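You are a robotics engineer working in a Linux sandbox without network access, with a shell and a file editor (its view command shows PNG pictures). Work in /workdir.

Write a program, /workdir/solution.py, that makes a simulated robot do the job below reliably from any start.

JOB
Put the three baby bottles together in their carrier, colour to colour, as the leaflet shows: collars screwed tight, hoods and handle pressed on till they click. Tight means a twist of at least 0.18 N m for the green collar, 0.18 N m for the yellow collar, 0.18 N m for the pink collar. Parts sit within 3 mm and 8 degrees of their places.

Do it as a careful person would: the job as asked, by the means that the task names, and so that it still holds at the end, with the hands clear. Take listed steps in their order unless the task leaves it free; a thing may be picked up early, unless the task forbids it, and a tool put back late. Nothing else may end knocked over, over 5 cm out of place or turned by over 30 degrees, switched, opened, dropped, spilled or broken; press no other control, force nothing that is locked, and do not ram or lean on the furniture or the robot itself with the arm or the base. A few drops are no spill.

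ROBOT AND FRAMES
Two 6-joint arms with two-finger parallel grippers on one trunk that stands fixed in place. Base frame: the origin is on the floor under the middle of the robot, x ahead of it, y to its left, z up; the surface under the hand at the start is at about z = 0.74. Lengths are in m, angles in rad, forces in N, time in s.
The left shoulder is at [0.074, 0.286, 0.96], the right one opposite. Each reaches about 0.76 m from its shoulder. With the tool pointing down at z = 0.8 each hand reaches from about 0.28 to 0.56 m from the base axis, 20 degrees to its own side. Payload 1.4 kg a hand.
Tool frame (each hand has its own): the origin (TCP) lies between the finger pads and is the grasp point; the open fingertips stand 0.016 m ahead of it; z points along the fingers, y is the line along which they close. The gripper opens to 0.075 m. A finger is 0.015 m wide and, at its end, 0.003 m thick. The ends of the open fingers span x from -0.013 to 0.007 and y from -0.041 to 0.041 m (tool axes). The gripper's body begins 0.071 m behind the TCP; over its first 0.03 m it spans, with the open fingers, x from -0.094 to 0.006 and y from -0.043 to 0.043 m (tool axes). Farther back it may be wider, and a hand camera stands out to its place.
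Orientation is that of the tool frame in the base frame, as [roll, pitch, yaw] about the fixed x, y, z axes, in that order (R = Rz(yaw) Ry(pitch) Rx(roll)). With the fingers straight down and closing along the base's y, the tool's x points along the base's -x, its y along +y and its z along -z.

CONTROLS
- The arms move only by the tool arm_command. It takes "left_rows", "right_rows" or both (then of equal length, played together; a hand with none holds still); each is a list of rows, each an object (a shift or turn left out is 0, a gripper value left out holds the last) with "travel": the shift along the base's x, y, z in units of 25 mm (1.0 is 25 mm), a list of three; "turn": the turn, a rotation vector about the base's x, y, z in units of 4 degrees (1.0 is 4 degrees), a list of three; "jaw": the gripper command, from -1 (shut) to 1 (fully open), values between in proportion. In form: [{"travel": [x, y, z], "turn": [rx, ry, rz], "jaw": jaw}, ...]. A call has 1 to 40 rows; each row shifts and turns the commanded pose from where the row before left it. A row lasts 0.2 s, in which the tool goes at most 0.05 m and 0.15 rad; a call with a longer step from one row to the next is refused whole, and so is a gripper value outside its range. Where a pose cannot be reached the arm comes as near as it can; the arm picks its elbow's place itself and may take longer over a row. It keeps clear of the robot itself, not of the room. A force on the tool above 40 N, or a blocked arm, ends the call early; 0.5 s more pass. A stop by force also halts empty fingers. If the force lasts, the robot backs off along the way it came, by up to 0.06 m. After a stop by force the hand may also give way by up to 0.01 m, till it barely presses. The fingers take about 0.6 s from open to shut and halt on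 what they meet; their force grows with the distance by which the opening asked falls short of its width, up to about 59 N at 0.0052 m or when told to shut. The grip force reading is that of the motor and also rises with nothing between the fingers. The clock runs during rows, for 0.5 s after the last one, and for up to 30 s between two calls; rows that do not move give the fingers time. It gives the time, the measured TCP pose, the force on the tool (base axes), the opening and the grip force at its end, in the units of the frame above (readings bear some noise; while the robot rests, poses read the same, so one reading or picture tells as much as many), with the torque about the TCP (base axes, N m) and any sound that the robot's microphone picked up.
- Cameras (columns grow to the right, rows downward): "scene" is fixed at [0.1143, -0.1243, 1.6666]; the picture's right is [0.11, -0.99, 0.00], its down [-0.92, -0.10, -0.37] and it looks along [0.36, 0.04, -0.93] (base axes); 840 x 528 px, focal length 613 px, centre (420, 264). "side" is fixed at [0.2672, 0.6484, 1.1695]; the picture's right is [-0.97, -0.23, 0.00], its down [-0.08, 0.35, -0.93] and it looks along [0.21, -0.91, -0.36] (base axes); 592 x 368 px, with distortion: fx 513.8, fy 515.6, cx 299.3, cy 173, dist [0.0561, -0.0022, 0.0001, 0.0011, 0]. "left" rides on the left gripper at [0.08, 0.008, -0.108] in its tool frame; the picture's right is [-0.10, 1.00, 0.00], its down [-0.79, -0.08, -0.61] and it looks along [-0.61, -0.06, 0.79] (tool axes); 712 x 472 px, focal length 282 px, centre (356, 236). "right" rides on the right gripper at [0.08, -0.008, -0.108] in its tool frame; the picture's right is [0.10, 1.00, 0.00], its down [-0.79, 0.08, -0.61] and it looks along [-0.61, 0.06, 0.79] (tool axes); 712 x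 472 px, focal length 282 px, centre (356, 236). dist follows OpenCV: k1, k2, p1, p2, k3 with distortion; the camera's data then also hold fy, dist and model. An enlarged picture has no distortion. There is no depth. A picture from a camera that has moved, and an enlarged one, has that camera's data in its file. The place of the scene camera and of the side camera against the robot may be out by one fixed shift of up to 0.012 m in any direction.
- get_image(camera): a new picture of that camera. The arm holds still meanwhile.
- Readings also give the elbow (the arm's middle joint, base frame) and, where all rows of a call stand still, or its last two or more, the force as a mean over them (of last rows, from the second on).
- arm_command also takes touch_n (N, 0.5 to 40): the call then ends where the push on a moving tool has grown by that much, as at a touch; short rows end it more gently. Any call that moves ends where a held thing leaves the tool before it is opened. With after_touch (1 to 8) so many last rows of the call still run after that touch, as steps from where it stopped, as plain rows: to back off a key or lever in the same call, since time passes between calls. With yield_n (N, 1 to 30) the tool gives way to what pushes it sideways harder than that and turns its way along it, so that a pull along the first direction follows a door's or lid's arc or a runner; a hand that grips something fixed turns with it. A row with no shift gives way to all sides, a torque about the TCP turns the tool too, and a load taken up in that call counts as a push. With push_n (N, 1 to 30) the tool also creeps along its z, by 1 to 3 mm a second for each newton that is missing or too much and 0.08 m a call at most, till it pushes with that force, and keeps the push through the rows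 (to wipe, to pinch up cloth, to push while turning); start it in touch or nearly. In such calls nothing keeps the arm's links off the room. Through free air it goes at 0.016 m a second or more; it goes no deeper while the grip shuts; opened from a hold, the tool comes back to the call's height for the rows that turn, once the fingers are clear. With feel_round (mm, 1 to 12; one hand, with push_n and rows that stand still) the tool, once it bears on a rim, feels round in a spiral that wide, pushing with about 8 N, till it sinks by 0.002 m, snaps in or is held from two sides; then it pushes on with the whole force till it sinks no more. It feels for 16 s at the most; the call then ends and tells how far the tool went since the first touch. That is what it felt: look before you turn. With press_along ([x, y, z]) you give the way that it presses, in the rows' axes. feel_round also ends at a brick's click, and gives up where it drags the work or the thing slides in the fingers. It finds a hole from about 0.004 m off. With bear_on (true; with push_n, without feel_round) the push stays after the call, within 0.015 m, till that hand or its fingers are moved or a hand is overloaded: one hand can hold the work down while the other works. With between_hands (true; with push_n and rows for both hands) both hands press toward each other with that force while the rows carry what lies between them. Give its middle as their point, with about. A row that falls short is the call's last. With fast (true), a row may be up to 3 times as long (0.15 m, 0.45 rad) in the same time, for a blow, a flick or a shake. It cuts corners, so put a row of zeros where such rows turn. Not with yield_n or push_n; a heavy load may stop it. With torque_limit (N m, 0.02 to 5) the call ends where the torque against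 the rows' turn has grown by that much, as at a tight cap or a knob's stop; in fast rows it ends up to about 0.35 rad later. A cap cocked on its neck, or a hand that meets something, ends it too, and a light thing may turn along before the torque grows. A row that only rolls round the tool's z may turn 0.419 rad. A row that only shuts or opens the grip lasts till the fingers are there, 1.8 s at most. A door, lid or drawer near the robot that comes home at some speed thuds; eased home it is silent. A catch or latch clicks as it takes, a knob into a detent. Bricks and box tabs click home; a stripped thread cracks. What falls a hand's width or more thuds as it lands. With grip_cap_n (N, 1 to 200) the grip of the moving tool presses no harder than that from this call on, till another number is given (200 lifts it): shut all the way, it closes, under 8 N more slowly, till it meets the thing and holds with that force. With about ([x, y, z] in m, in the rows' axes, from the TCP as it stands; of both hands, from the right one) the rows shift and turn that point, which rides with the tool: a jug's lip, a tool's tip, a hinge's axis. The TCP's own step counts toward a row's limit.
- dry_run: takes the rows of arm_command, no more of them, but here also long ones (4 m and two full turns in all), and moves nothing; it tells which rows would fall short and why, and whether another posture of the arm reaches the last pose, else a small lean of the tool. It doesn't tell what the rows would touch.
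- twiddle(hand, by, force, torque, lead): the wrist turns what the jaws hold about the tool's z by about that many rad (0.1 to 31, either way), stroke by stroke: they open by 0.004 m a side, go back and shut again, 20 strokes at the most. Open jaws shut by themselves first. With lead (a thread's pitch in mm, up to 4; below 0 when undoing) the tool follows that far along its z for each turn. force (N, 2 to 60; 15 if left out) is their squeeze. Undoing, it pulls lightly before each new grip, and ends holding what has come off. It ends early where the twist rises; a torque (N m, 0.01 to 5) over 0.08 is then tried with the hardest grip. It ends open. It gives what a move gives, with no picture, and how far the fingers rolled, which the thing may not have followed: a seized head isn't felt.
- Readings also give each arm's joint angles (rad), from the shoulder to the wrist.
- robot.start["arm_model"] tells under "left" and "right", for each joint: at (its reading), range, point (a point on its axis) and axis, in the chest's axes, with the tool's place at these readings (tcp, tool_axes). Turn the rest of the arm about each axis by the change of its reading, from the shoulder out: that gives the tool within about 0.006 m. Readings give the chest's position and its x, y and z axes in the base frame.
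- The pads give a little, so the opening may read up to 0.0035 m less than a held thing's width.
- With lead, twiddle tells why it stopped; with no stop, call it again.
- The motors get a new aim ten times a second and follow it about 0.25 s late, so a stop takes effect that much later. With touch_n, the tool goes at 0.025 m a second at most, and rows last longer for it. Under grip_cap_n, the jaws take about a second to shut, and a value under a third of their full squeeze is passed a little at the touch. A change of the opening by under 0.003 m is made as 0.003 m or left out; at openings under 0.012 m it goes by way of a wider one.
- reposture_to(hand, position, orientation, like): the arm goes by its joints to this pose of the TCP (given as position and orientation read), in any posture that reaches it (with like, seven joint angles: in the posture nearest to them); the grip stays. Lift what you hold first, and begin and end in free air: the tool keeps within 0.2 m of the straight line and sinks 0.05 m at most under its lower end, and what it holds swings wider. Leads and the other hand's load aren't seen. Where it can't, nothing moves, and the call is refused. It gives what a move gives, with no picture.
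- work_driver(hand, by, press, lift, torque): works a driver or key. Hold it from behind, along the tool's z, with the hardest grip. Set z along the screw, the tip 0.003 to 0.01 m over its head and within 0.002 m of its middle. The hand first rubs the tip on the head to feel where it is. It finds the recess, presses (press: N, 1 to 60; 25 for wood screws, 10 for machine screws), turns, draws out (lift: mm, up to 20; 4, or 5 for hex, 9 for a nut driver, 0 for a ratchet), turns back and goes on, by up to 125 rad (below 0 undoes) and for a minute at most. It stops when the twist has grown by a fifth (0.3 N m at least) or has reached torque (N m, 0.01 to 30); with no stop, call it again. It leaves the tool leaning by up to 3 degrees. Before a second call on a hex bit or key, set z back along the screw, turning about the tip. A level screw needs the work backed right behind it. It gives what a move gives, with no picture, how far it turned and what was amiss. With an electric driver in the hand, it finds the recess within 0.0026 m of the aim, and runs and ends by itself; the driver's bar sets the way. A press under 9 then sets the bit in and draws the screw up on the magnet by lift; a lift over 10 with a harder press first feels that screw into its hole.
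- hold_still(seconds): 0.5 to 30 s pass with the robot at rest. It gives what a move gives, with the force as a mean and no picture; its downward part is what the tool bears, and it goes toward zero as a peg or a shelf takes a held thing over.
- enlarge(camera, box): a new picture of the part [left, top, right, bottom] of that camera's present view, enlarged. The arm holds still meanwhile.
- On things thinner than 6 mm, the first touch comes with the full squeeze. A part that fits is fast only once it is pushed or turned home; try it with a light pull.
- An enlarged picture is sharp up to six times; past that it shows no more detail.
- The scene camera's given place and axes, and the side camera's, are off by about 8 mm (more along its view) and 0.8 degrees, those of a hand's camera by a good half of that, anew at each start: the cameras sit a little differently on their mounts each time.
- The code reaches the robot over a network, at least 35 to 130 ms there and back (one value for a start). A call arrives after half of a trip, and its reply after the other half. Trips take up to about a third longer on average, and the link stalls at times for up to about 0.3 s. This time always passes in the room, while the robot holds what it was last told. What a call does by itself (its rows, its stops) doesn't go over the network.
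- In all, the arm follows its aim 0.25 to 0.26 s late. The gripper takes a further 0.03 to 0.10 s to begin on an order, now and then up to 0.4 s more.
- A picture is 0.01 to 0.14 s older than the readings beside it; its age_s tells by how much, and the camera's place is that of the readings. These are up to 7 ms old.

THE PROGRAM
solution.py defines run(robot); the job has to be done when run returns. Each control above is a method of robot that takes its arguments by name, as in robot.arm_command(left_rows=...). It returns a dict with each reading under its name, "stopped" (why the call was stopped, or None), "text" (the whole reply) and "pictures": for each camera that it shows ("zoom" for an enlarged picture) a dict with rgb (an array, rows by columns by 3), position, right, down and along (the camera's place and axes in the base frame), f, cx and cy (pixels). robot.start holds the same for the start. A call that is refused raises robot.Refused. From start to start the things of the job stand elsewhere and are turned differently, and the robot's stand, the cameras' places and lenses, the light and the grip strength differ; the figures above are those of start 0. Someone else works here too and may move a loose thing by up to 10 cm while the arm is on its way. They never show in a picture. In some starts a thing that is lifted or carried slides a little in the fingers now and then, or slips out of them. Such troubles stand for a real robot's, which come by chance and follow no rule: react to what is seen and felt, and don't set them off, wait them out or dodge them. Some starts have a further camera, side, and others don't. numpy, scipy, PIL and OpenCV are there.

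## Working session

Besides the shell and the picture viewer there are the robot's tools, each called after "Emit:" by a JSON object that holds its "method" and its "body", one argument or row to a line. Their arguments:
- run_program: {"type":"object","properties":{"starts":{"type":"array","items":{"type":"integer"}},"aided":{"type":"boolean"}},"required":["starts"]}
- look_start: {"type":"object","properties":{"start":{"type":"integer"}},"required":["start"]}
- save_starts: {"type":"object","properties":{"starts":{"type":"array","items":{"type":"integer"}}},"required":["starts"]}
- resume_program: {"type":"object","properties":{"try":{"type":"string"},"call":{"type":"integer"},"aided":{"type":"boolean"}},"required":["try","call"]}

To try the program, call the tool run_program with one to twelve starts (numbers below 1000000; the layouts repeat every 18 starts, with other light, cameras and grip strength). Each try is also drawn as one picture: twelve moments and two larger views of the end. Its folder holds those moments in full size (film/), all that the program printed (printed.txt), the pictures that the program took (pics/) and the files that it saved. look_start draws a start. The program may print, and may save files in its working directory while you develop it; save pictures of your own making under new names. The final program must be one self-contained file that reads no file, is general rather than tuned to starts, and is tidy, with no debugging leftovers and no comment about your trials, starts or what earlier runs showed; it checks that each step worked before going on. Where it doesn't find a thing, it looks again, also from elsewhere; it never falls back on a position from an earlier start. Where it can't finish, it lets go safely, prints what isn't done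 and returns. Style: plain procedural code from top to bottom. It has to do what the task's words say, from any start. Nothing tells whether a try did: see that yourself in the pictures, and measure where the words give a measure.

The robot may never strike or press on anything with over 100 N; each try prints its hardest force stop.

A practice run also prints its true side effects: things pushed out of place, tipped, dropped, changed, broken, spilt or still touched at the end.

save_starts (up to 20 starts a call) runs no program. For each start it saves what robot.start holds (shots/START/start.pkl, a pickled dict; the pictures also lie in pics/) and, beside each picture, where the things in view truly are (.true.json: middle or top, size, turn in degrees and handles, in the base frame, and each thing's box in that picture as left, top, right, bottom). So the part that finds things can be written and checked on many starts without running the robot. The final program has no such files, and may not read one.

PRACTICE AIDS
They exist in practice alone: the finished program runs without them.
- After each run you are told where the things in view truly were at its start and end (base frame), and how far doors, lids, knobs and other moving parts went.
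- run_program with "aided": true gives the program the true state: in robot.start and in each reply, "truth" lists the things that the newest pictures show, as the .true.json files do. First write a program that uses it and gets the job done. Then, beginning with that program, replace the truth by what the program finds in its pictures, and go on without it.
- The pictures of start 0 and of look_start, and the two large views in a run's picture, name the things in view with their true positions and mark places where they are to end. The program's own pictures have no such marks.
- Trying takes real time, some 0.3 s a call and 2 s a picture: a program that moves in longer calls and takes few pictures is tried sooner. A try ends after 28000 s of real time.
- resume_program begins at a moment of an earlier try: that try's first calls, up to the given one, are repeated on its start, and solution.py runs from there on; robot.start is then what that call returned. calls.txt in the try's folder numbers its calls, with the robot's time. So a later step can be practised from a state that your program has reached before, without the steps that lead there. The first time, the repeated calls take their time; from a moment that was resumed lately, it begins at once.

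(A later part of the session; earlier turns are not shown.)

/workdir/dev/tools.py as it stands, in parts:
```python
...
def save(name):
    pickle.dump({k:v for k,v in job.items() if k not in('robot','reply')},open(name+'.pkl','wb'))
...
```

Emit:
{"method": "run_program", "body": {
  "starts": [3612,3613,3614,3615,3616,3617,3618,3620,3622,3624,3627,3628],
  "aided": false
}}

```text
start 3612: the program ran to its end; ended at 1690 s after 1072 calls; force stops 0; side effects: none; picture: runs/063_start3612/film.png
truly, at the start (base frame, m): bottle carrier middle [0.532, 0.095, 0.753], turned -90.0 degrees; green baby bottle middle [0.486, 0.289, 0.796], turned 51.0 degrees; vent insert middle [0.292, 0.033, 0.749], turned 46.0 degrees; bottle teat middle [0.307, 0.32, 0.758], turned 141.0 degrees; yellow baby bottle middle [0.382, 0.308, 0.796], turned -166.0 degrees; vent insert middle [0.366, 0.112, 0.749], turned -50.0 degrees; bottle teat middle [0.353, -0.059, 0.758], turned 155.0 degrees; pink baby bottle middle [0.638, 0.233, 0.796], turned 159.0 degrees; vent insert middle [0.444, -0.089, 0.749], turned 91.0 degrees; bottle teat middle [0.321, 0.238, 0.758], turned -22.0 degrees; green collar middle [0.376, 0.01, 0.749], turned -106.0 degrees; green hood middle [0.639, 0.145, 0.763], turned 7.0 degrees; yellow collar middle [0.391, 0.186, 0.749], turned -148.0 degrees; yellow hood middle [0.649, 0.015, 0.763], turned -113.0 degrees; pink collar middle [0.6, 0.325, 0.749], turned 97.0 degrees; pink hood middle [0.622, -0.147, 0.763], turned 111.0 degrees
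truly, at the end (base frame, m): bottle carrier middle [0.531, 0.093, 0.753], turned -91.0 degrees; green baby bottle middle [0.512, 0.17, 0.803], turned 127.0 degrees; vent insert middle [0.511, 0.093, 0.857], turned 75.0 degrees; bottle teat middle [0.512, 0.17, 0.879], turned -137.0 degrees; yellow baby bottle middle [0.511, 0.093, 0.803], turned -164.0 degrees; vent insert middle [0.511, 0.017, 0.857], turned 51.0 degrees; bottle teat middle [0.511, 0.093, 0.879], turned -135.0 degrees; pink baby bottle middle [0.511, 0.017, 0.803], turned -106.0 degrees; vent insert middle [0.512, 0.17, 0.857], turned -120.0 degrees; bottle teat middle [0.511, 0.017, 0.879], turned 12.0 degrees; green collar middle [0.512, 0.17, 0.858], turned 43.0 degrees; green hood middle [0.512, 0.17, 0.882], turned 25.0 degrees; yellow collar middle [0.511, 0.093, 0.858], turned -23.0 degrees; yellow hood middle [0.511, 0.093, 0.882], turned -139.0 degrees; pink collar middle [0.511, 0.017, 0.858], turned 112.0 degrees; pink hood middle [0.511, 0.017, 0.882], turned -180.0 degrees
The green collar is tightened with 0.29 N m.
The yellow collar is tightened with 0.33 N m.
The pink collar is tightened with 0.36 N m.
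The green hood has clicked on.
The pink hood has clicked on.
The yellow hood has clicked on.
All three bottles are put together in the carrier.

start 3613: the program ran to its end; ended at 2022 s after 1279 calls; force stops 0; side effects: none; picture: runs/063_start3613/film.png
truly, at the start (base frame, m): bottle carrier middle [0.58, 0.055, 0.753], turned 92.0 degrees; green baby bottle middle [0.494, 0.229, 0.796], turned 27.0 degrees; vent insert middle [0.325, -0.006, 0.749], turned -49.0 degrees; bottle teat middle [0.291, 0.147, 0.758], turned 46.0 degrees; yellow baby bottle middle [0.401, 0.144, 0.796], turned -153.0 degrees; vent insert middle [0.501, -0.153, 0.749], turned 23.0 degrees; bottle teat middle [0.336, 0.226, 0.758], turned -60.0 degrees; pink baby bottle middle [0.618, 0.218, 0.796], turned 169.0 degrees; vent insert middle [0.355, -0.188, 0.749], turned -5.0 degrees; bottle teat middle [0.409, 0.245, 0.758], turned -62.0 degrees; green collar middle [0.418, 0.067, 0.749], turned -90.0 degrees; green hood middle [0.471, -0.065, 0.763], turned -162.0 degrees; yellow collar middle [0.344, -0.089, 0.749], turned -170.0 degrees; yellow hood middle [0.291, -0.221, 0.763], turned 108.0 degrees; pink collar middle [0.478, 0.148, 0.749], turned 69.0 degrees; pink hood middle [0.432, -0.146, 0.763], turned -34.0 degrees
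truly, at the end (base frame, m): bottle carrier middle [0.576, 0.054, 0.753], turned 90.0 degrees; green baby bottle middle [0.597, -0.022, 0.803], turned 151.0 degrees; vent insert middle [0.595, 0.13, 0.857], turned 129.0 degrees; bottle teat middle [0.597, -0.022, 0.879], turned 1.0 degrees; yellow baby bottle middle [0.596, 0.054, 0.803], turned -39.0 degrees; vent insert middle [0.597, -0.022, 0.857], turned -160.0 degrees; bottle teat middle [0.595, 0.055, 0.879], turned -2.0 degrees; pink baby bottle middle [0.595, 0.13, 0.803], turned -131.0 degrees; vent insert middle [0.596, 0.055, 0.857], turned 172.0 degrees; bottle teat middle [0.595, 0.13, 0.879], turned -76.0 degrees; green collar middle [0.597, -0.022, 0.858], turned -21.0 degrees; green hood middle [0.597, -0.022, 0.882], turned -156.0 degrees; yellow collar middle [0.596, 0.054, 0.858], turned 20.0 degrees; yellow hood middle [0.596, 0.054, 0.882], turned -151.0 degrees; pink collar middle [0.595, 0.13, 0.858], turned 143.0 degrees; pink hood middle [0.595, 0.13, 0.882], turned -42.0 degrees
Looking for the amber teat.
The pink collar is tightened with 0.30 N m.
The yellow collar is tightened with 0.29 N m.
The green collar is tightened with 0.31 N m.
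The pink hood has clicked on.
The green hood has clicked on.
The yellow hood has clicked on.
All three bottles are put together in the carrier.

start 3614: the program ran to its end; ended at 1544 s after 1044 calls; force stops 0; side effects: none; picture: runs/063_start3614/film.png
truly, at the start (base frame, m): bottle carrier middle [0.482, 0.045, 0.753], turned -90.0 degrees; green baby bottle middle [0.507, 0.219, 0.796], turned -77.0 degrees; vent insert middle [0.314, 0.021, 0.749], turned 17.0 degrees; bottle teat middle [0.299, 0.11, 0.758], turned 38.0 degrees; yellow baby bottle middle [0.42, 0.273, 0.796], turned -113.0 degrees; vent insert middle [0.217, 0.057, 0.749], turned 160.0 degrees; bottle teat middle [0.285, 0.287, 0.758], turned 87.0 degrees; pink baby bottle middle [0.295, 0.196, 0.796], turned -144.0 degrees; vent insert middle [0.414, -0.161, 0.749], turned -56.0 degrees; bottle teat middle [0.38, 0.104, 0.758], turned 17.0 degrees; green collar middle [0.366, -0.057, 0.749], turned 76.0 degrees; green hood middle [0.51, -0.124, 0.763], turned 103.0 degrees; yellow collar middle [0.376, 0.173, 0.749], turned 90.0 degrees; yellow hood middle [0.306, -0.174, 0.763], turned 180.0 degrees; pink collar middle [0.584, 0.127, 0.749], turned 86.0 degrees; pink hood middle [0.279, -0.042, 0.763], turned -74.0 degrees
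truly, at the end (base frame, m): bottle carrier middle [0.48, 0.046, 0.753], turned -90.0 degrees; green baby bottle middle [0.459, 0.123, 0.803], turned 1.0 degrees; yellow baby bottle middle [0.461, 0.047, 0.803], turned -97.0 degrees; vent insert middle [0.461, -0.03, 0.857], turned -170.0 degrees; bottle teat middle [0.46, 0.123, 0.879], turned 79.0 degrees; pink baby bottle middle [0.461, -0.03, 0.803], turned -61.0 degrees; vent insert middle [0.46, 0.123, 0.857], turned 79.0 degrees; bottle teat middle [0.461, 0.046, 0.879], turned 29.0 degrees; green collar middle [0.459, 0.123, 0.858], turned 142.0 degrees; green hood middle [0.459, 0.123, 0.882], turned 67.0 degrees; yellow collar middle [0.461, 0.047, 0.858], turned 163.0 degrees; yellow hood middle [0.461, 0.047, 0.882], turned -152.0 degrees; pink collar middle [0.461, -0.03, 0.858], turned 167.0 degrees; pink hood middle [0.461, -0.03, 0.882], turned -49.0 degrees; carrier handle middle [0.516, 0.047, 0.835], turned -83.0 degrees; new cartridge middle [0.27, -0.503, 0.777], turned -90.0 degrees
The yellow collar is tightened with 0.45 N m.
The green collar is tightened with 0.36 N m.
The pink collar is tightened with 0.30 N m.
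The pink hood has clicked on.
The yellow hood has clicked on.
The green hood has clicked on.
All three bottles are put together in the carrier.

start 3615: the program ran to its end; ended at 1576 s after 1052 calls; force stops 0; side effects: none; picture: runs/063_start3615/film.png
truly, at the start (base frame, m): bottle carrier middle [0.554, -0.137, 0.753], turned -94.0 degrees; green baby bottle middle [0.571, 0.045, 0.796], turned 56.0 degrees; vent insert middle [0.349, 0.063, 0.749], turned 101.0 degrees; bottle teat middle [0.452, -0.037, 0.758], turned -140.0 degrees; yellow baby bottle middle [0.471, 0.085, 0.796], turned -94.0 degrees; vent insert middle [0.467, -0.304, 0.749], turned 71.0 degrees; bottle teat middle [0.392, -0.043, 0.758], turned 4.0 degrees; pink baby bottle middle [0.661, 0.036, 0.796], turned -116.0 degrees; vent insert middle [0.34, -0.17, 0.749], turned -32.0 degrees; bottle teat middle [0.386, 0.145, 0.758], turned 160.0 degrees; green collar middle [0.661, -0.237, 0.749], turned 15.0 degrees; green hood middle [0.727, -0.335, 0.763], turned -3.0 degrees; yellow collar middle [0.312, -0.022, 0.749], turned 88.0 degrees; yellow hood middle [0.349, -0.107, 0.763], turned 3.0 degrees; pink collar middle [0.426, -0.105, 0.749], turned -164.0 degrees; pink hood middle [0.427, -0.18, 0.763], turned 55.0 degrees
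truly, at the end (base frame, m): bottle carrier middle [0.551, -0.138, 0.753], turned -95.0 degrees; green baby bottle middle [0.538, -0.06, 0.803], turned 134.0 degrees; vent insert middle [0.538, -0.06, 0.857], turned 149.0 degrees; bottle teat middle [0.525, -0.212, 0.879], turned -90.0 degrees; yellow baby bottle middle [0.532, -0.136, 0.803], turned -12.0 degrees; vent insert middle [0.525, -0.212, 0.857], turned -165.0 degrees; bottle teat middle [0.532, -0.136, 0.879], turned -18.0 degrees; pink baby bottle middle [0.525, -0.212, 0.803], turned 20.0 degrees; vent insert middle [0.532, -0.136, 0.857], turned 43.0 degrees; bottle teat middle [0.538, -0.06, 0.879], turned 98.0 degrees; green collar middle [0.538, -0.06, 0.858], turned 119.0 degrees; green hood middle [0.538, -0.06, 0.882], turned -2.0 degrees; yellow collar middle [0.532, -0.136, 0.858], turned 101.0 degrees; yellow hood middle [0.532, -0.136, 0.882], turned -11.0 degrees; pink collar middle [0.525, -0.212, 0.858], turned -121.0 degrees; pink hood middle [0.525, -0.212, 0.882], turned 86.0 degrees
The pink collar is tightened with 0.40 N m.
The green collar is tightened with 0.31 N m.
The yellow collar is tightened with 0.39 N m.
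The pink hood has clicked on.
The yellow hood has clicked on.
The green hood has clicked on.
All three bottles are put together in the carrier.

start 3616: the program ran to its end; ended at 1694 s after 1119 calls; force stops 0; side effects: none; picture: runs/063_start3616/film.png
truly, at the start (base frame, m): bottle carrier middle [0.486, -0.032, 0.753], turned -89.0 degrees; green baby bottle middle [0.585, 0.044, 0.796], turned -80.0 degrees; vent insert middle [0.339, -0.28, 0.749], turned 124.0 degrees; bottle teat middle [0.345, 0.044, 0.758], turned -80.0 degrees; yellow baby bottle middle [0.35, 0.118, 0.796], turned -161.0 degrees; vent insert middle [0.25, 0.194, 0.749], turned -17.0 degrees; bottle teat middle [0.225, 0.133, 0.758], turned -61.0 degrees; pink baby bottle middle [0.441, 0.146, 0.796], turned -99.0 degrees; vent insert middle [0.347, -0.032, 0.749], turned 22.0 degrees; bottle teat middle [0.237, -0.065, 0.758], turned 145.0 degrees; green collar middle [0.449, -0.193, 0.749], turned -101.0 degrees; green hood middle [0.563, -0.305, 0.763], turned -57.0 degrees; yellow collar middle [0.379, -0.113, 0.749], turned 70.0 degrees; yellow hood middle [0.286, -0.139, 0.763], turned 164.0 degrees; pink collar middle [0.545, 0.159, 0.749], turned -64.0 degrees; pink hood middle [0.598, -0.159, 0.763], turned -166.0 degrees
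truly, at the end (base frame, m): bottle carrier middle [0.483, -0.032, 0.753], turned -89.0 degrees; green baby bottle middle [0.463, 0.043, 0.803], turned 31.0 degrees; vent insert middle [0.466, -0.109, 0.857], turned -148.0 degrees; bottle teat middle [0.464, -0.033, 0.879], turned -13.0 degrees; yellow baby bottle middle [0.463, -0.033, 0.803], turned -29.0 degrees; vent insert middle [0.464, -0.033, 0.857], turned 38.0 degrees; bottle teat middle [0.466, -0.108, 0.879], turned -145.0 degrees; pink baby bottle middle [0.465, -0.108, 0.803], turned 35.0 degrees; vent insert middle [0.463, 0.043, 0.857], turned 150.0 degrees; bottle teat middle [0.463, 0.043, 0.879], turned -77.0 degrees; green collar middle [0.463, 0.043, 0.858], turned 4.0 degrees; green hood middle [0.463, 0.043, 0.882], turned -6.0 degrees; yellow collar middle [0.463, -0.033, 0.858], turned -144.0 degrees; yellow hood middle [0.463, -0.033, 0.882], turned -163.0 degrees; pink collar middle [0.465, -0.108, 0.858], turned -50.0 degrees; pink hood middle [0.465, -0.108, 0.882], turned -147.0 degrees
The yellow collar is tightened with 0.33 N m.
The green collar is tightened with 0.37 N m.
The pink collar is tightened with 0.31 N m.
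The yellow hood has clicked on.
The pink hood has clicked on.
The green hood has clicked on.
All three bottles are put together in the carrier.

start 3617: the program ran to its end; ended at 1821 s after 1240 calls; force stops 0; side effects: none; picture: runs/063_start3617/film.png
truly, at the start (base frame, m): bottle carrier middle [0.583, -0.055, 0.753], turned -90.0 degrees; green baby bottle middle [0.683, -0.046, 0.796], turned -179.0 degrees; vent insert middle [0.673, -0.182, 0.749], turned 83.0 degrees; bottle teat middle [0.528, 0.166, 0.758], turned -50.0 degrees; yellow baby bottle middle [0.419, 0.19, 0.796], turned -17.0 degrees; vent insert middle [0.477, -0.122, 0.749], turned 156.0 degrees; bottle teat middle [0.491, -0.022, 0.758], turned 8.0 degrees; pink baby bottle middle [0.614, 0.177, 0.796], turned 37.0 degrees; vent insert middle [0.319, -0.143, 0.749], turned -106.0 degrees; bottle teat middle [0.564, 0.104, 0.758], turned 117.0 degrees; green collar middle [0.404, -0.161, 0.749], turned 64.0 degrees; green hood middle [0.641, -0.275, 0.763], turned 112.0 degrees; yellow collar middle [0.448, 0.069, 0.749], turned -173.0 degrees; yellow hood middle [0.475, -0.198, 0.763], turned 5.0 degrees; pink collar middle [0.407, -0.061, 0.749], turned -28.0 degrees; pink hood middle [0.566, -0.299, 0.763], turned -9.0 degrees
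truly, at the end (base frame, m): bottle carrier middle [0.575, -0.054, 0.753], turned -89.0 degrees; green baby bottle middle [0.554, 0.022, 0.803], turned -60.0 degrees; vent insert middle [0.555, -0.055, 0.857], turned -171.0 degrees; bottle teat middle [0.554, 0.022, 0.879], turned -47.0 degrees; yellow baby bottle middle [0.555, -0.055, 0.803], turned 23.0 degrees; vent insert middle [0.558, -0.131, 0.857], turned -61.0 degrees; bottle teat middle [0.558, -0.13, 0.879], turned 51.0 degrees; pink baby bottle middle [0.557, -0.13, 0.803], turned 98.0 degrees; vent insert middle [0.554, 0.022, 0.857], turned 94.0 degrees; bottle teat middle [0.555, -0.055, 0.879], turned -169.0 degrees; green collar middle [0.554, 0.022, 0.858], turned -177.0 degrees; green hood middle [0.554, 0.022, 0.882], turned 143.0 degrees; yellow collar middle [0.555, -0.055, 0.858], turned -128.0 degrees; yellow hood middle [0.555, -0.055, 0.883], turned 35.0 degrees; pink collar middle [0.557, -0.13, 0.858], turned 51.0 degrees; pink hood middle [0.557, -0.13, 0.882], turned 61.0 degrees
The pink collar is tightened with 0.32 N m.
The green collar is tightened with 0.34 N m.
The yellow collar is tightened with 0.35 N m.
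The yellow hood has clicked on.
The pink hood has clicked on.
The green hood has clicked on.
Looking for the white handle.
All three bottles are put together in the carrier.

start 3618: the program ran to its end; ended at 1276 s after 918 calls; force stops 0; side effects: none; picture: runs/063_start3618/film.png
truly, at the start (base frame, m): bottle carrier middle [0.541, -0.102, 0.753], turned -91.0 degrees; green baby bottle middle [0.564, 0.07, 0.796], turned 32.0 degrees; vent insert middle [0.27, -0.057, 0.749], turned 95.0 degrees; bottle teat middle [0.403, 0.004, 0.758], turned 17.0 degrees; yellow baby bottle middle [0.419, 0.123, 0.796], turned 146.0 degrees; vent insert middle [0.299, -0.263, 0.749], turned 97.0 degrees; bottle teat middle [0.339, 0.101, 0.758], turned -174.0 degrees; pink baby bottle middle [0.655, 0.108, 0.796], turned -172.0 degrees; vent insert middle [0.641, -0.209, 0.749], turned 138.0 degrees; bottle teat middle [0.636, -0.132, 0.758], turned -140.0 degrees; green collar middle [0.323, 0.011, 0.749], turned -106.0 degrees; green hood middle [0.628, -0.334, 0.763], turned -98.0 degrees; yellow collar middle [0.379, -0.071, 0.749], turned 63.0 degrees; yellow hood middle [0.482, -0.278, 0.763], turned 141.0 degrees; pink collar middle [0.397, -0.252, 0.749], turned -83.0 degrees; pink hood middle [0.302, -0.17, 0.763], turned -168.0 degrees
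truly, at the end (base frame, m): bottle carrier middle [0.541, -0.103, 0.753], turned -91.0 degrees; green baby bottle middle [0.523, -0.026, 0.803], turned -5.0 degrees; vent insert middle [0.52, -0.178, 0.857], turned -22.0 degrees; bottle teat middle [0.52, -0.178, 0.879], turned -60.0 degrees; yellow baby bottle middle [0.521, -0.103, 0.803], turned 100.0 degrees; vent insert middle [0.426, 0.057, 0.749], turned -163.0 degrees; bottle teat middle [0.425, 0.056, 0.771], turned 123.0 degrees; pink baby bottle middle [0.52, -0.178, 0.803], turned 170.0 degrees; vent insert middle [0.521, -0.103, 0.857], turned 93.0 degrees; bottle teat middle [0.521, -0.103, 0.879], turned 177.0 degrees; green collar middle [0.323, 0.011, 0.749], turned -106.0 degrees; green hood middle [0.628, -0.334, 0.763], turned -98.0 degrees; yellow collar middle [0.379, -0.071, 0.749], turned 63.0 degrees; yellow hood middle [0.482, -0.278, 0.763], turned 141.0 degrees; pink collar middle [0.397, -0.252, 0.749], turned -83.0 degrees; pink hood middle [0.302, -0.17, 0.763], turned -168.0 degrees
The vent is stuck askew in the pink bottle.
Making the blue vent easier to take.
Looking for the white handle.
Making the amber teat easier to take.
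Looking for the amber teat.
Looking for the amber teat.
Looking for the blue vent.
Stopped: not found: blue vent
Looking for the blue vent.
Stopped: not found: blue vent
Looking for the blue vent.
Stopped: not found: blue vent
Not done: green vent, green teat, green collar, yellow collar, pink collar, green hood, yellow hood, pink hood, white handle, tightening the green collar, tightening the yellow collar, tightening the pink collar

start 3620: the program ran to its end; ended at 2139 s after 1255 calls; force stops 0; side effects: none; picture: runs/063_start3620/film.png
truly, at the start (base frame, m): bottle carrier middle [0.582, -0.005, 0.753], turned -90.0 degrees; green baby bottle middle [0.615, 0.189, 0.796], turned 56.0 degrees; vent insert middle [0.717, 0.006, 0.749], turned 16.0 degrees; bottle teat middle [0.495, 0.222, 0.758], turned 109.0 degrees; yellow baby bottle middle [0.382, 0.203, 0.796], turned 130.0 degrees; vent insert middle [0.442, 0.073, 0.749], turned 161.0 degrees; bottle teat middle [0.523, 0.154, 0.758], turned -112.0 degrees; pink baby bottle middle [0.692, 0.081, 0.796], turned -176.0 degrees; vent insert middle [0.345, -0.125, 0.749], turned 114.0 degrees; bottle teat middle [0.433, -0.054, 0.758], turned 159.0 degrees; green collar middle [0.389, -0.25, 0.749], turned -95.0 degrees; green hood middle [0.677, -0.159, 0.763], turned 12.0 degrees; yellow collar middle [0.372, 0.051, 0.749], turned -24.0 degrees; yellow hood middle [0.509, -0.253, 0.763], turned 165.0 degrees; pink collar middle [0.45, -0.18, 0.749], turned 172.0 degrees; pink hood middle [0.325, -0.32, 0.763], turned 106.0 degrees
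truly, at the end (base frame, m): bottle carrier middle [0.576, -0.009, 0.753], turned -91.0 degrees; green baby bottle middle [0.558, 0.068, 0.803], turned 68.0 degrees; vent insert middle [0.556, -0.008, 0.857], turned -145.0 degrees; bottle teat middle [0.557, -0.008, 0.879], turned 123.0 degrees; yellow baby bottle middle [0.556, -0.008, 0.803], turned -153.0 degrees; vent insert middle [0.558, 0.068, 0.857], turned -56.0 degrees; bottle teat middle [0.558, 0.068, 0.879], turned -66.0 degrees; pink baby bottle middle [0.555, -0.085, 0.803], turned -144.0 degrees; vent insert middle [0.555, -0.085, 0.857], turned 154.0 degrees; bottle teat middle [0.555, -0.085, 0.879], turned 170.0 degrees; green collar middle [0.558, 0.068, 0.858], turned 43.0 degrees; green hood middle [0.558, 0.068, 0.882], turned 17.0 degrees; yellow collar middle [0.556, -0.008, 0.858], turned -179.0 degrees; yellow hood middle [0.556, -0.008, 0.882], turned -119.0 degrees; pink collar middle [0.555, -0.085, 0.858], turned -90.0 degrees; pink hood middle [0.555, -0.085, 0.882], turned -168.0 degrees
Making the blue vent easier to take.
Looking for the pink bottle.
Making the blue vent easier to take.
Looking for the green bottle.
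Making the blue vent easier to take.
Looking for the blue vent.
Making the blue vent easier to take.
Looking for the white handle.
The pink collar is tightened with 0.34 N m.
The green collar is tightened with 0.31 N m.
The yellow collar is tightened with 0.35 N m.
The yellow hood has clicked on.
The green hood has clicked on.
The pink hood has clicked on.
All three bottles are put together in the carrier.

start 3622: the program ran to its end; ended at 1638 s after 1044 calls; force stops 0; side effects: none; picture: runs/063_start3622/film.png
truly, at the start (base frame, m): bottle carrier middle [0.483, -0.005, 0.753], turned -90.0 degrees; green baby bottle middle [0.426, 0.183, 0.796], turned -94.0 degrees; vent insert middle [0.334, 0.121, 0.749], turned -102.0 degrees; bottle teat middle [0.323, 0.246, 0.758], turned -63.0 degrees; yellow baby bottle middle [0.312, 0.056, 0.796], turned -90.0 degrees; vent insert middle [0.322, -0.191, 0.749], turned -168.0 degrees; bottle teat middle [0.25, 0.211, 0.758], turned -69.0 degrees; pink baby bottle middle [0.498, 0.222, 0.796], turned -102.0 degrees; vent insert middle [0.238, -0.317, 0.749], turned 177.0 degrees; bottle teat middle [0.312, -0.254, 0.758], turned 117.0 degrees; green collar middle [0.388, -0.056, 0.749], turned 171.0 degrees; green hood middle [0.524, -0.23, 0.763], turned -78.0 degrees; yellow collar middle [0.585, -0.009, 0.749], turned 146.0 degrees; yellow hood middle [0.421, -0.236, 0.763], turned 53.0 degrees; pink collar middle [0.31, -0.068, 0.749], turned 44.0 degrees; pink hood middle [0.235, -0.082, 0.763], turned 27.0 degrees
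truly, at the end (base frame, m): bottle carrier middle [0.48, -0.006, 0.753], turned -90.0 degrees; green baby bottle middle [0.461, 0.07, 0.803], turned -42.0 degrees; vent insert middle [0.462, -0.006, 0.857], turned -26.0 degrees; bottle teat middle [0.461, -0.082, 0.879], turned -52.0 degrees; yellow baby bottle middle [0.461, -0.006, 0.803], turned -21.0 degrees; vent insert middle [0.46, -0.082, 0.857], turned -78.0 degrees; bottle teat middle [0.462, -0.006, 0.879], turned -76.0 degrees; pink baby bottle middle [0.46, -0.082, 0.803], turned -64.0 degrees; vent insert middle [0.461, 0.07, 0.857], turned -9.0 degrees; bottle teat middle [0.461, 0.07, 0.879], turned -133.0 degrees; green collar middle [0.461, 0.07, 0.858], turned -119.0 degrees; green hood middle [0.461, 0.07, 0.883], turned -22.0 degrees; yellow collar middle [0.461, -0.006, 0.858], turned 175.0 degrees; yellow hood middle [0.461, -0.006, 0.882], turned 67.0 degrees; pink collar middle [0.46, -0.082, 0.858], turned 110.0 degrees; pink hood middle [0.46, -0.082, 0.882], turned 158.0 degrees
The green collar is tightened with 0.35 N m.
The pink collar is tightened with 0.36 N m.
The yellow collar is tightened with 0.33 N m.
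The yellow hood has clicked on.
The green hood has clicked on.
The pink hood has clicked on.
All three bottles are put together in the carrier.

start 3624: the program ran to its end; ended at 1820 s after 1129 calls; force stops 0; side effects: none; picture: runs/063_start3624/film.png
truly, at the start (base frame, m): bottle carrier middle [0.611, -0.124, 0.753], turned -91.0 degrees; green baby bottle middle [0.471, 0.063, 0.796], turned 66.0 degrees; vent insert middle [0.445, -0.293, 0.749], turned -98.0 degrees; bottle teat middle [0.344, -0.066, 0.758], turned 52.0 degrees; yellow baby bottle middle [0.392, 0.076, 0.796], turned 9.0 degrees; vent insert middle [0.339, -0.249, 0.749], turned 130.0 degrees; bottle teat middle [0.554, 0.041, 0.758], turned -103.0 degrees; pink baby bottle middle [0.648, 0.106, 0.796], turned 137.0 degrees; vent insert middle [0.312, -0.358, 0.749], turned 114.0 degrees; bottle teat middle [0.338, -0.148, 0.758], turned -72.0 degrees; green collar middle [0.419, -0.114, 0.749], turned 6.0 degrees; green hood middle [0.688, -0.319, 0.763], turned 38.0 degrees; yellow collar middle [0.416, -0.041, 0.749], turned 91.0 degrees; yellow hood middle [0.589, -0.343, 0.763], turned 27.0 degrees; pink collar middle [0.501, -0.09, 0.749], turned -149.0 degrees; pink hood middle [0.426, -0.203, 0.763], turned -147.0 degrees
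truly, at the end (base frame, m): bottle carrier middle [0.609, -0.124, 0.753], turned -91.0 degrees; green baby bottle middle [0.589, -0.048, 0.803], turned -177.0 degrees; vent insert middle [0.589, -0.2, 0.857], turned 65.0 degrees; bottle teat middle [0.589, -0.2, 0.879], turned 4.0 degrees; yellow baby bottle middle [0.589, -0.124, 0.803], turned 85.0 degrees; vent insert middle [0.589, -0.048, 0.857], turned -41.0 degrees; bottle teat middle [0.59, -0.124, 0.879], turned -77.0 degrees; pink baby bottle middle [0.588, -0.2, 0.803], turned -94.0 degrees; vent insert middle [0.589, -0.124, 0.857], turned -171.0 degrees; bottle teat middle [0.59, -0.048, 0.879], turned 123.0 degrees; green collar middle [0.589, -0.048, 0.858], turned 35.0 degrees; green hood middle [0.589, -0.048, 0.882], turned 55.0 degrees; yellow collar middle [0.589, -0.124, 0.858], turned 127.0 degrees; yellow hood middle [0.589, -0.123, 0.883], turned 71.0 degrees; pink collar middle [0.588, -0.2, 0.858], turned -59.0 degrees; pink hood middle [0.588, -0.2, 0.882], turned -170.0 degrees
The pink collar is tightened with 0.33 N m.
The yellow collar is tightened with 0.44 N m.
The green collar is tightened with 0.36 N m.
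The pink hood has clicked on.
The yellow hood has clicked on.
The green hood has clicked on.
All three bottles are put together in the carrier.

start 3627: the program ran to its end; ended at 1836 s after 1180 calls; force stops 0; side effects: none; picture: runs/063_start3627/film.png
truly, at the start (base frame, m): bottle carrier middle [0.577, -0.041, 0.753], turned -89.0 degrees; green baby bottle middle [0.678, -0.091, 0.796], turned 72.0 degrees; vent insert middle [0.691, 0.011, 0.749], turned 72.0 degrees; bottle teat middle [0.471, 0.056, 0.758], turned -146.0 degrees; yellow baby bottle middle [0.348, -0.131, 0.796], turned -104.0 degrees; vent insert middle [0.552, -0.213, 0.749], turned 67.0 degrees; bottle teat middle [0.569, 0.118, 0.758], turned 165.0 degrees; pink baby bottle middle [0.406, 0.171, 0.796], turned 63.0 degrees; vent insert middle [0.326, -0.25, 0.749], turned -136.0 degrees; bottle teat middle [0.384, 0.081, 0.758], turned -65.0 degrees; green collar middle [0.473, -0.117, 0.749], turned -145.0 degrees; green hood middle [0.671, -0.258, 0.763], turned -82.0 degrees; yellow collar middle [0.319, 0.019, 0.749], turned 178.0 degrees; yellow hood middle [0.598, -0.289, 0.763], turned -96.0 degrees; pink collar middle [0.464, -0.02, 0.749], turned -180.0 degrees; pink hood middle [0.437, -0.24, 0.763], turned 92.0 degrees
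truly, at the end (base frame, m): bottle carrier middle [0.574, -0.042, 0.753], turned -90.0 degrees; green baby bottle middle [0.555, 0.033, 0.803], turned -178.0 degrees; vent insert middle [0.555, -0.043, 0.857], turned 105.0 degrees; bottle teat middle [0.555, -0.043, 0.879], turned -119.0 degrees; yellow baby bottle middle [0.554, -0.042, 0.803], turned 110.0 degrees; vent insert middle [0.555, -0.118, 0.857], turned -143.0 degrees; bottle teat middle [0.555, 0.033, 0.879], turned 164.0 degrees; pink baby bottle middle [0.554, -0.118, 0.803], turned 118.0 degrees; vent insert middle [0.555, 0.033, 0.857], turned 37.0 degrees; bottle teat middle [0.555, -0.119, 0.879], turned -30.0 degrees; green collar middle [0.555, 0.033, 0.858], turned -76.0 degrees; green hood middle [0.555, 0.033, 0.882], turned -40.0 degrees; yellow collar middle [0.554, -0.042, 0.858], turned -172.0 degrees; yellow hood middle [0.554, -0.042, 0.882], turned -39.0 degrees; pink collar middle [0.554, -0.118, 0.858], turned -62.0 degrees; pink hood middle [0.554, -0.118, 0.882], turned 153.0 degrees
Making the blue vent easier to take.
Looking for the amber teat.
Making the blue vent easier to take.
Looking for the blue vent.
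The pink collar is tightened with 0.32 N m.
The green collar is tightened with 0.37 N m.
The yellow collar is tightened with 0.30 N m.
The pink hood has clicked on.
The green hood has clicked on.
The yellow hood has clicked on.
All three bottles are put together in the carrier.

start 3628: the program ran to its end; ended at 1967 s after 1220 calls; force stops 0; side effects: none; picture: runs/063_start3628/film.png
truly, at the start (base frame, m): bottle carrier middle [0.584, -0.011, 0.753], turned -88.0 degrees; green baby bottle middle [0.527, 0.159, 0.796], turned 83.0 degrees; vent insert middle [0.453, -0.111, 0.749], turned -17.0 degrees; bottle teat middle [0.51, 0.232, 0.758], turned -42.0 degrees; yellow baby bottle middle [0.346, 0.16, 0.796], turned -157.0 degrees; vent insert middle [0.524, -0.17, 0.749], turned -134.0 degrees; bottle teat middle [0.435, 0.186, 0.758], turned -14.0 degrees; pink baby bottle middle [0.7, -0.019, 0.796], turned 6.0 degrees; vent insert middle [0.322, -0.061, 0.749], turned 89.0 degrees; bottle teat middle [0.632, 0.152, 0.758], turned -156.0 degrees; green collar middle [0.448, -0.025, 0.749], turned 6.0 degrees; green hood middle [0.616, -0.175, 0.763], turned 90.0 degrees; yellow collar middle [0.373, 0.037, 0.749], turned -91.0 degrees; yellow hood middle [0.703, -0.129, 0.763], turned -8.0 degrees; pink collar middle [0.466, 0.053, 0.749], turned 67.0 degrees; pink hood middle [0.384, -0.16, 0.763], turned -43.0 degrees
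truly, at the end (base frame, m): bottle carrier middle [0.581, -0.011, 0.753], turned -88.0 degrees; green baby bottle middle [0.559, 0.065, 0.803], turned -169.0 degrees; vent insert middle [0.56, 0.064, 0.857], turned 106.0 degrees; bottle teat middle [0.564, -0.088, 0.879], turned -62.0 degrees; yellow baby bottle middle [0.562, -0.012, 0.803], turned -79.0 degrees; vent insert middle [0.564, -0.088, 0.857], turned 2.0 degrees; bottle teat middle [0.56, 0.064, 0.879], turned -69.0 degrees; pink baby bottle middle [0.564, -0.088, 0.803], turned 106.0 degrees; vent insert middle [0.562, -0.011, 0.857], turned 23.0 degrees; bottle teat middle [0.562, -0.012, 0.879], turned -75.0 degrees; green collar middle [0.559, 0.065, 0.858], turned 102.0 degrees; green hood middle [0.559, 0.065, 0.882], turned 102.0 degrees; yellow collar middle [0.562, -0.012, 0.858], turned 109.0 degrees; yellow hood middle [0.562, -0.012, 0.882], turned -25.0 degrees; pink collar middle [0.564, -0.088, 0.858], turned 171.0 degrees; pink hood middle [0.564, -0.088, 0.882], turned -45.0 degrees
The fingers have no proper hold of the amber teat.
Looking for the amber teat.
The green collar is tightened with 0.31 N m.
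The pink collar is tightened with 0.32 N m.
The yellow collar is tightened with 0.28 N m.
Looking for the pink hood.
The pink hood has clicked on.
The green hood has clicked on.
The yellow hood has clicked on.
All three bottles are put together in the carrier.
```

```bash
cd /workdir; ls runs/063_start3612/film | tail -4; python3 - <<'E'
from PIL import Image, ImageDraw
import glob
im=Image.open('runs/063_start3612/film.png'); print(im.size)
for f in sorted(glob.glob('runs/063_start3612/film/*'))[-3:]: print(f,Image.open(f).size)
E
cat runs/063_start3618/printed.txt; ls runs/063_start3618/pics | wc -l; cat pm.sh
```

```text
08_981s.png
09_1147s.png
10_1414s.png
11_1690s.png
(1280, 1000)
runs/063_start3612/film/09_1147s.png (640, 400)
runs/063_start3612/film/10_1414s.png (640, 400)
runs/063_start3612/film/11_1690s.png (640, 400)
The vent is stuck askew in the pink bottle.
Making the blue vent easier to take.
Looking for the white handle.
Making the amber teat easier to take.
Looking for the amber teat.
Looking for the amber teat.
Looking for the blue vent.
Stopped: not found: blue vent
Looking for the blue vent.
Stopped: not found: blue vent
Looking for the blue vent.
Stopped: not found: blue vent
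Not done: green vent, green teat, green collar, yellow collar, pink collar, green hood, yellow hood, pink hood, white handle, tightening the green collar, tightening the yellow collar, tightening the pink collar
944
#!/bin/bash
# pm.sh run cols scale n1 n2 ... : montage of a try's own pictures
r=$1; c=$2; s=$3; shift 3; f=""
for n in "$@"; do f="$f $(ls runs/$r/pics/$(printf %03d $n)_*.png | head -1)"; done
python3 -c "
import sys,cv2,numpy as np,os
ims=[]
for f in sys.argv[1:]:
    im=cv2.resize(cv2.imread(f),(int(712*$s),int(472*$s)),interpolation=cv2.INTER_AREA); cv2.putText(im,os.path.basename(f)[:-4],(3,14),0,.5,(0,255,255),1); ims.append(im)
while len(ims)%$c: ims.append(0*ims[0])
cv2.imwrite('view/a.png',np.vstack([np.hstack(ims[i:i+$c]) for i in range(0,len(ims),$c)]))" $f
```

View /workdir/runs/063_start3618/film.png

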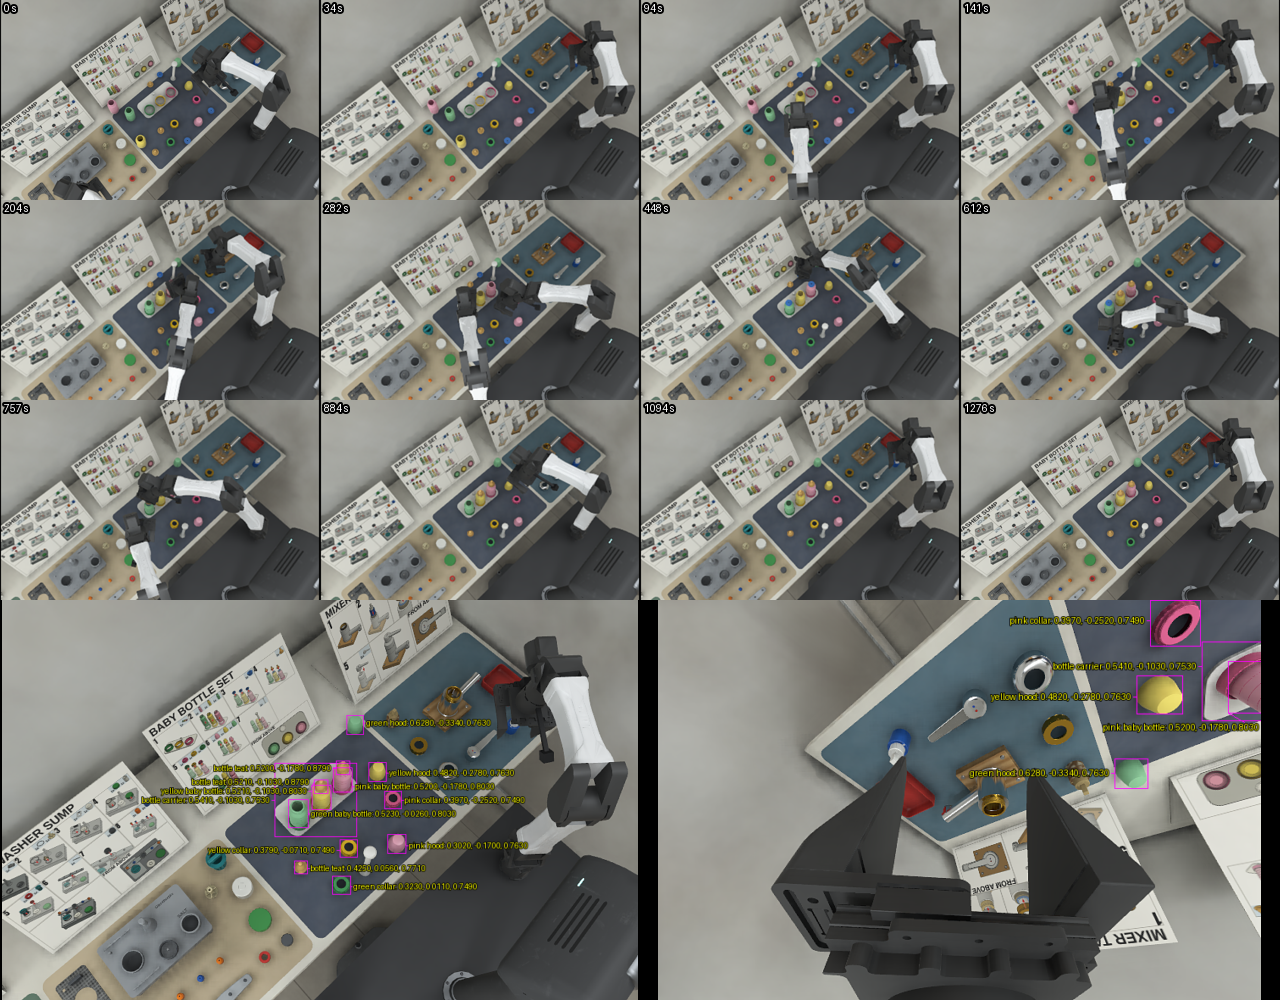

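```bash
cd /workdir; python3 - <<'E'
from PIL import Image, ImageDraw
import glob
runs=[r for r in sorted(glob.glob('runs/063_start*')) if not r.endswith('3618')]
W=Image.new('RGB',(4*400,3*330))
for i,r in enumerate(runs):
    im=Image.open(sorted(glob.glob(r+'/film/*'))[-1]).convert('RGB').crop((215,95,415,260)).resize((400,330),Image.LANCZOS)
    ImageDraw.Draw(im).text((4,4),r[-4:],fill='red'); W.paste(im,(i%4*400,i//4*330))
W.save('view/ends.png')
E
awk '$2>520 && $2<650' runs/063_start3618/calls.txt | awk '{printf "%s:%s:%s ", $1,int($2),substr($4,1,3)}'; echo; ls runs/063_start3618/pics | grep png | sed -n '100,135p' | tr '\n' ' '; cat runs/063_start3618/pics/120_*.json | head -c 400
```

```text
359:521:arm 360:523:arm 361:525:arm 362:526:arm 363:527:arm 364:528:arm 365:529:arm 366:532:arm 367:534:arm 368:535:arm 369:535:enl 370:535:enl 371:537:arm 372:537:enl 373:537:enl 374:539:arm 375:544:arm 376:548:arm 377:549:hol 378:549:get 379:551:arm 380:552:enl 381:553:arm 382:556:arm 383:559:arm 384:563:arm 385:566:arm 386:566:enl 387:569:arm 388:571:arm 389:571:enl 390:575:arm 391:579:arm 392:580:enl 393:580:enl 394:580:enl 395:581:enl 396:582:arm 397:585:arm 398:586:arm 399:586:arm 400:587:enl 401:587:enl 402:588:arm 403:589:arm 404:590:arm 405:591:arm 406:591:arm 407:591:enl 408:592:enl 409:593:arm 410:593:enl 411:593:enl 412:596:arm 413:600:arm 414:605:arm 415:605:get 416:607:arm 417:607:enl 418:608:arm 419:608:enl 420:611:arm 421:613:arm 422:613:enl 423:618:arm 424:622:arm 425:622:enl 426:623:enl 427:623:enl 428:624:enl 429:625:arm 430:626:arm 431:628:arm 432:631:arm 433:632:arm 434:632:enl 435:632:enl 436:634:arm 437:634:arm 438:635:arm 439:636:arm 440:637:arm 441:638:arm 442:639:arm 443:639:arm 444:642:arm 445:643:enl 446:643:enl 447:646:arm 448:647:arm 449:648:arm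 
295_zoom.png 297_right.png 298_zoom.png 299_zoom.png 304_zoom.png 305_zoom.png 307_zoom.png 308_zoom.png 313_zoom.png 314_zoom.png 318_right.png 320_zoom.png 322_zoom.png 325_zoom.png 327_zoom.png 333_zoom.png 334_zoom.png 335_zoom.png 336_zoom.png 338_right.png 339_zoom.png 343_right.png 345_zoom.png 351_zoom.png 354_zoom.png 357_zoom.png 358_zoom.png 368_zoom.png 369_zoom.png 377_zoom.png 378_zoom.png 380_zoom.png 381_zoom.png 386_right.png 388_zoom.png 390_zoom.png {"position": [0.3356, -0.2626, 0.8764], "right": [-0.8173, 0.5716, -0.0724], "down": [0.1566, 0.3413, 0.9268], "along": [0.5545, 0.7462, -0.3685], "f": 1192.2, "cx": 330.0, "cy": 302.7, "age_s": 0.048}
```

View /workdir/view/ends.png

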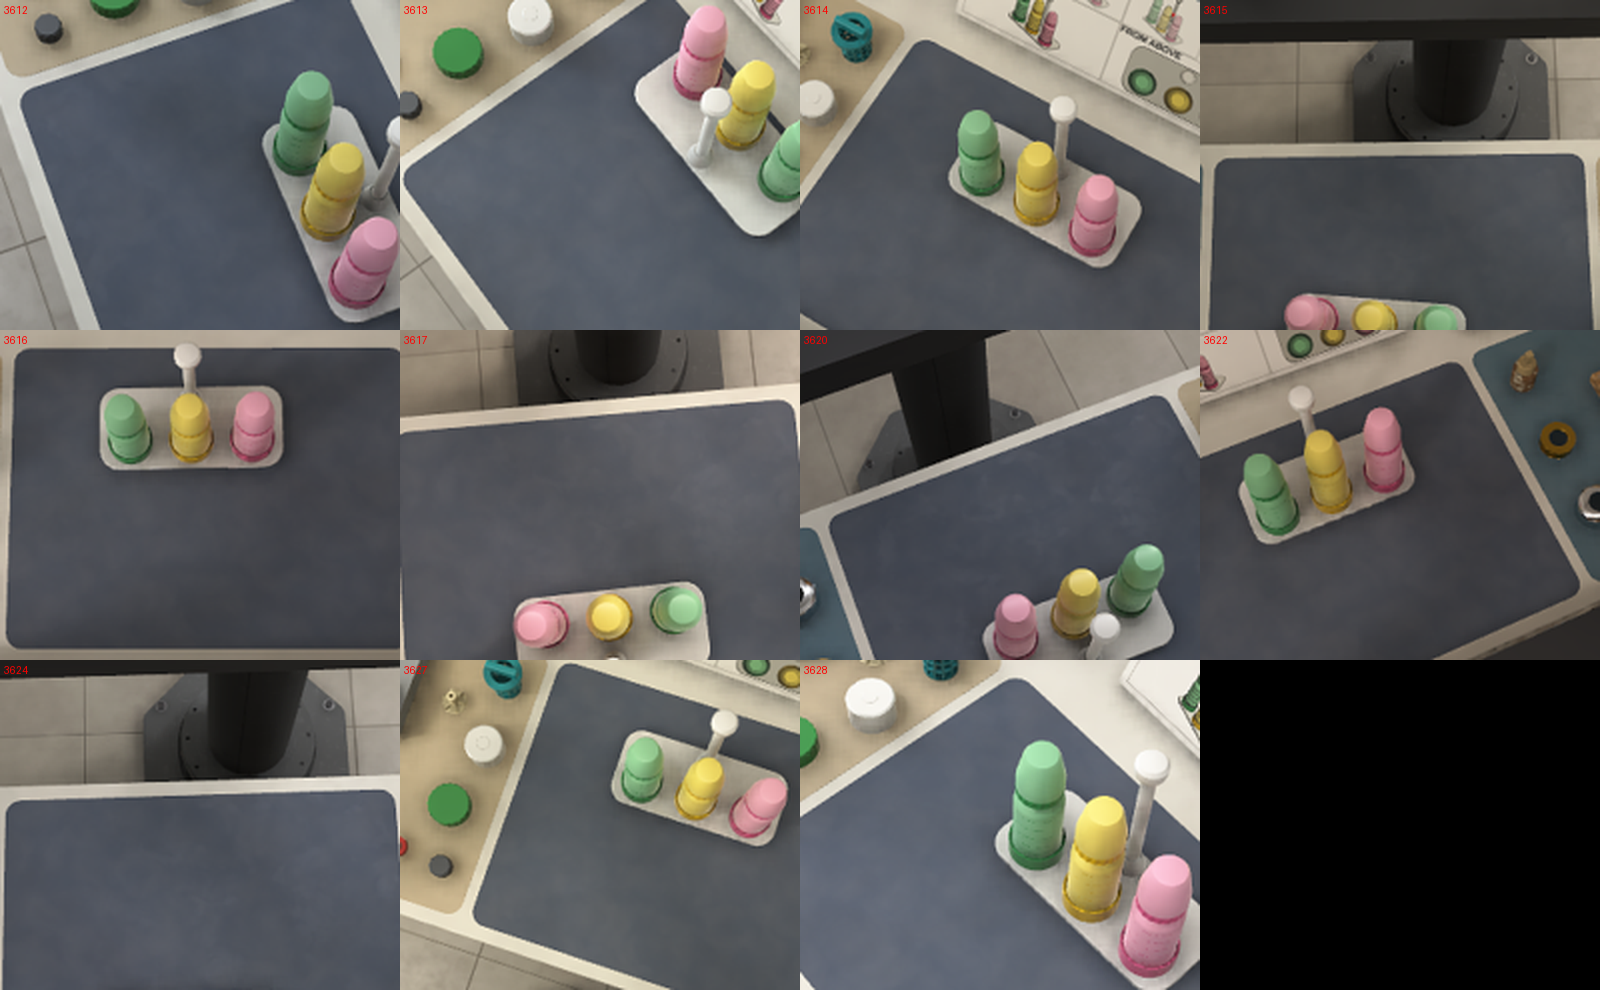

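```bash
cd /workdir; python3 - <<'E'
from PIL import Image, ImageDraw
import glob
W=Image.new('RGB',(3*520,400))
for i,s in enumerate((3615,3617,3624)):
    im=Image.open(sorted(glob.glob(f'runs/063_start{s}/film/*'))[-1]).convert('RGB').crop((190,200,450,400)).resize((520,400),Image.LANCZOS)
    ImageDraw.Draw(im).text((4,4),str(s),fill='red'); W.paste(im,(i*520,0))
W.save('view/ends.png')
E
L=$(ls runs/063_start3618/pics | grep png | cut -c1-3 | awk '$1>=404 && $1<=450' | uniq | tr '\n' ' '); echo $L; ./pm.sh 063_start3618 5 0.42 $L
```

```text
411 412 414 415 420 423 429 432 435 436 437 438 444 445
```

View /workdir/view/ends.png

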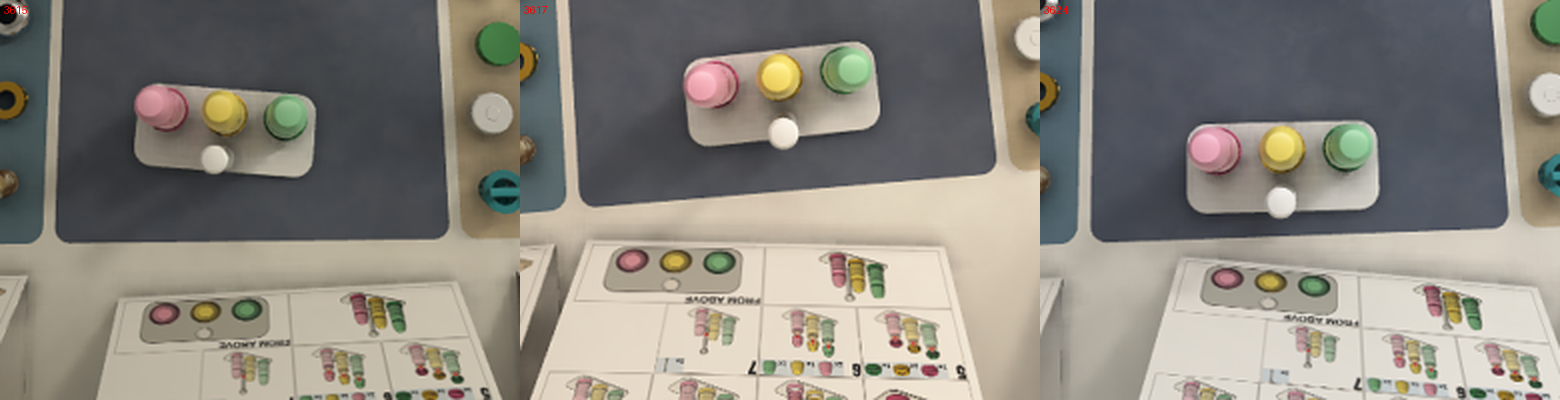

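View /workdir/view/a.png

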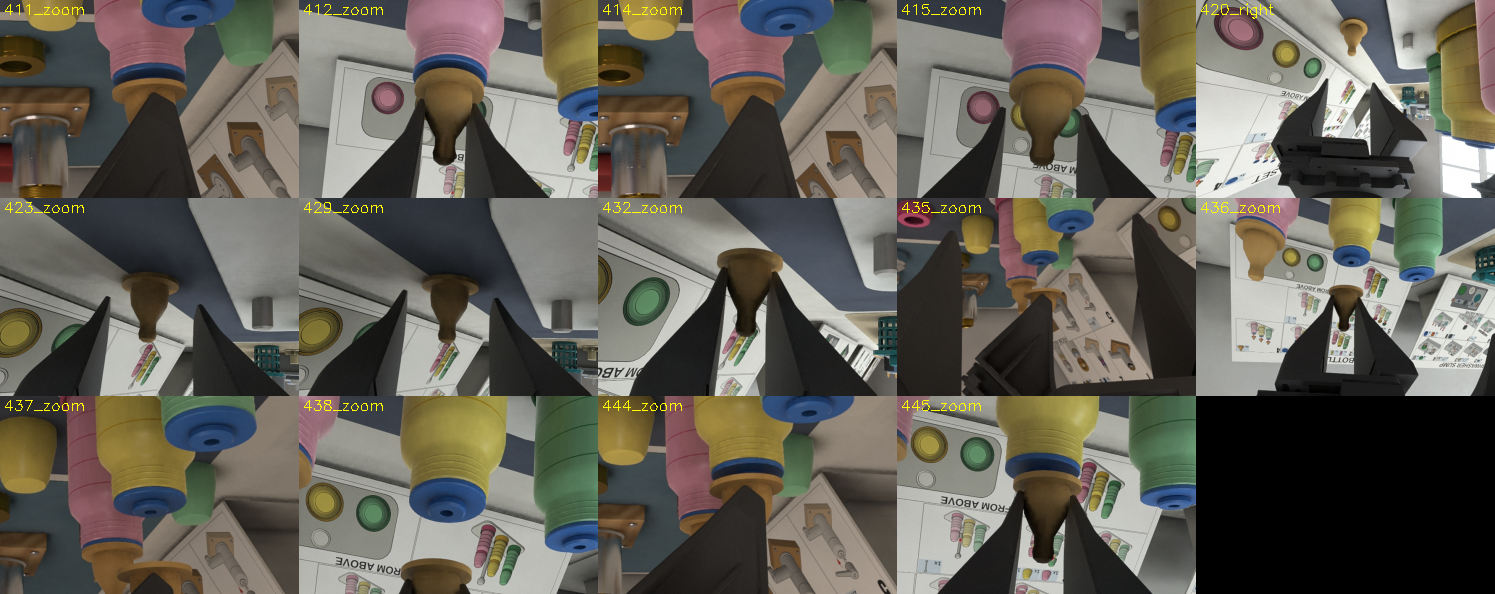

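```bash
cd /workdir; L=$(ls runs/063_start3618/pics | grep png | cut -c1-3 | awk '$1>=455 && $1<=545' | uniq | head -35 | tr '\n' ' '); echo $L; ./pm.sh 063_start3618 7 0.32 $L
```

```text
455 459 461 463 467 470 471 472 473 479 480 490 491 501 502 505 506 508 509 513 515 516 517 521 523 526 529 531 536 537 538 539 541 542
```

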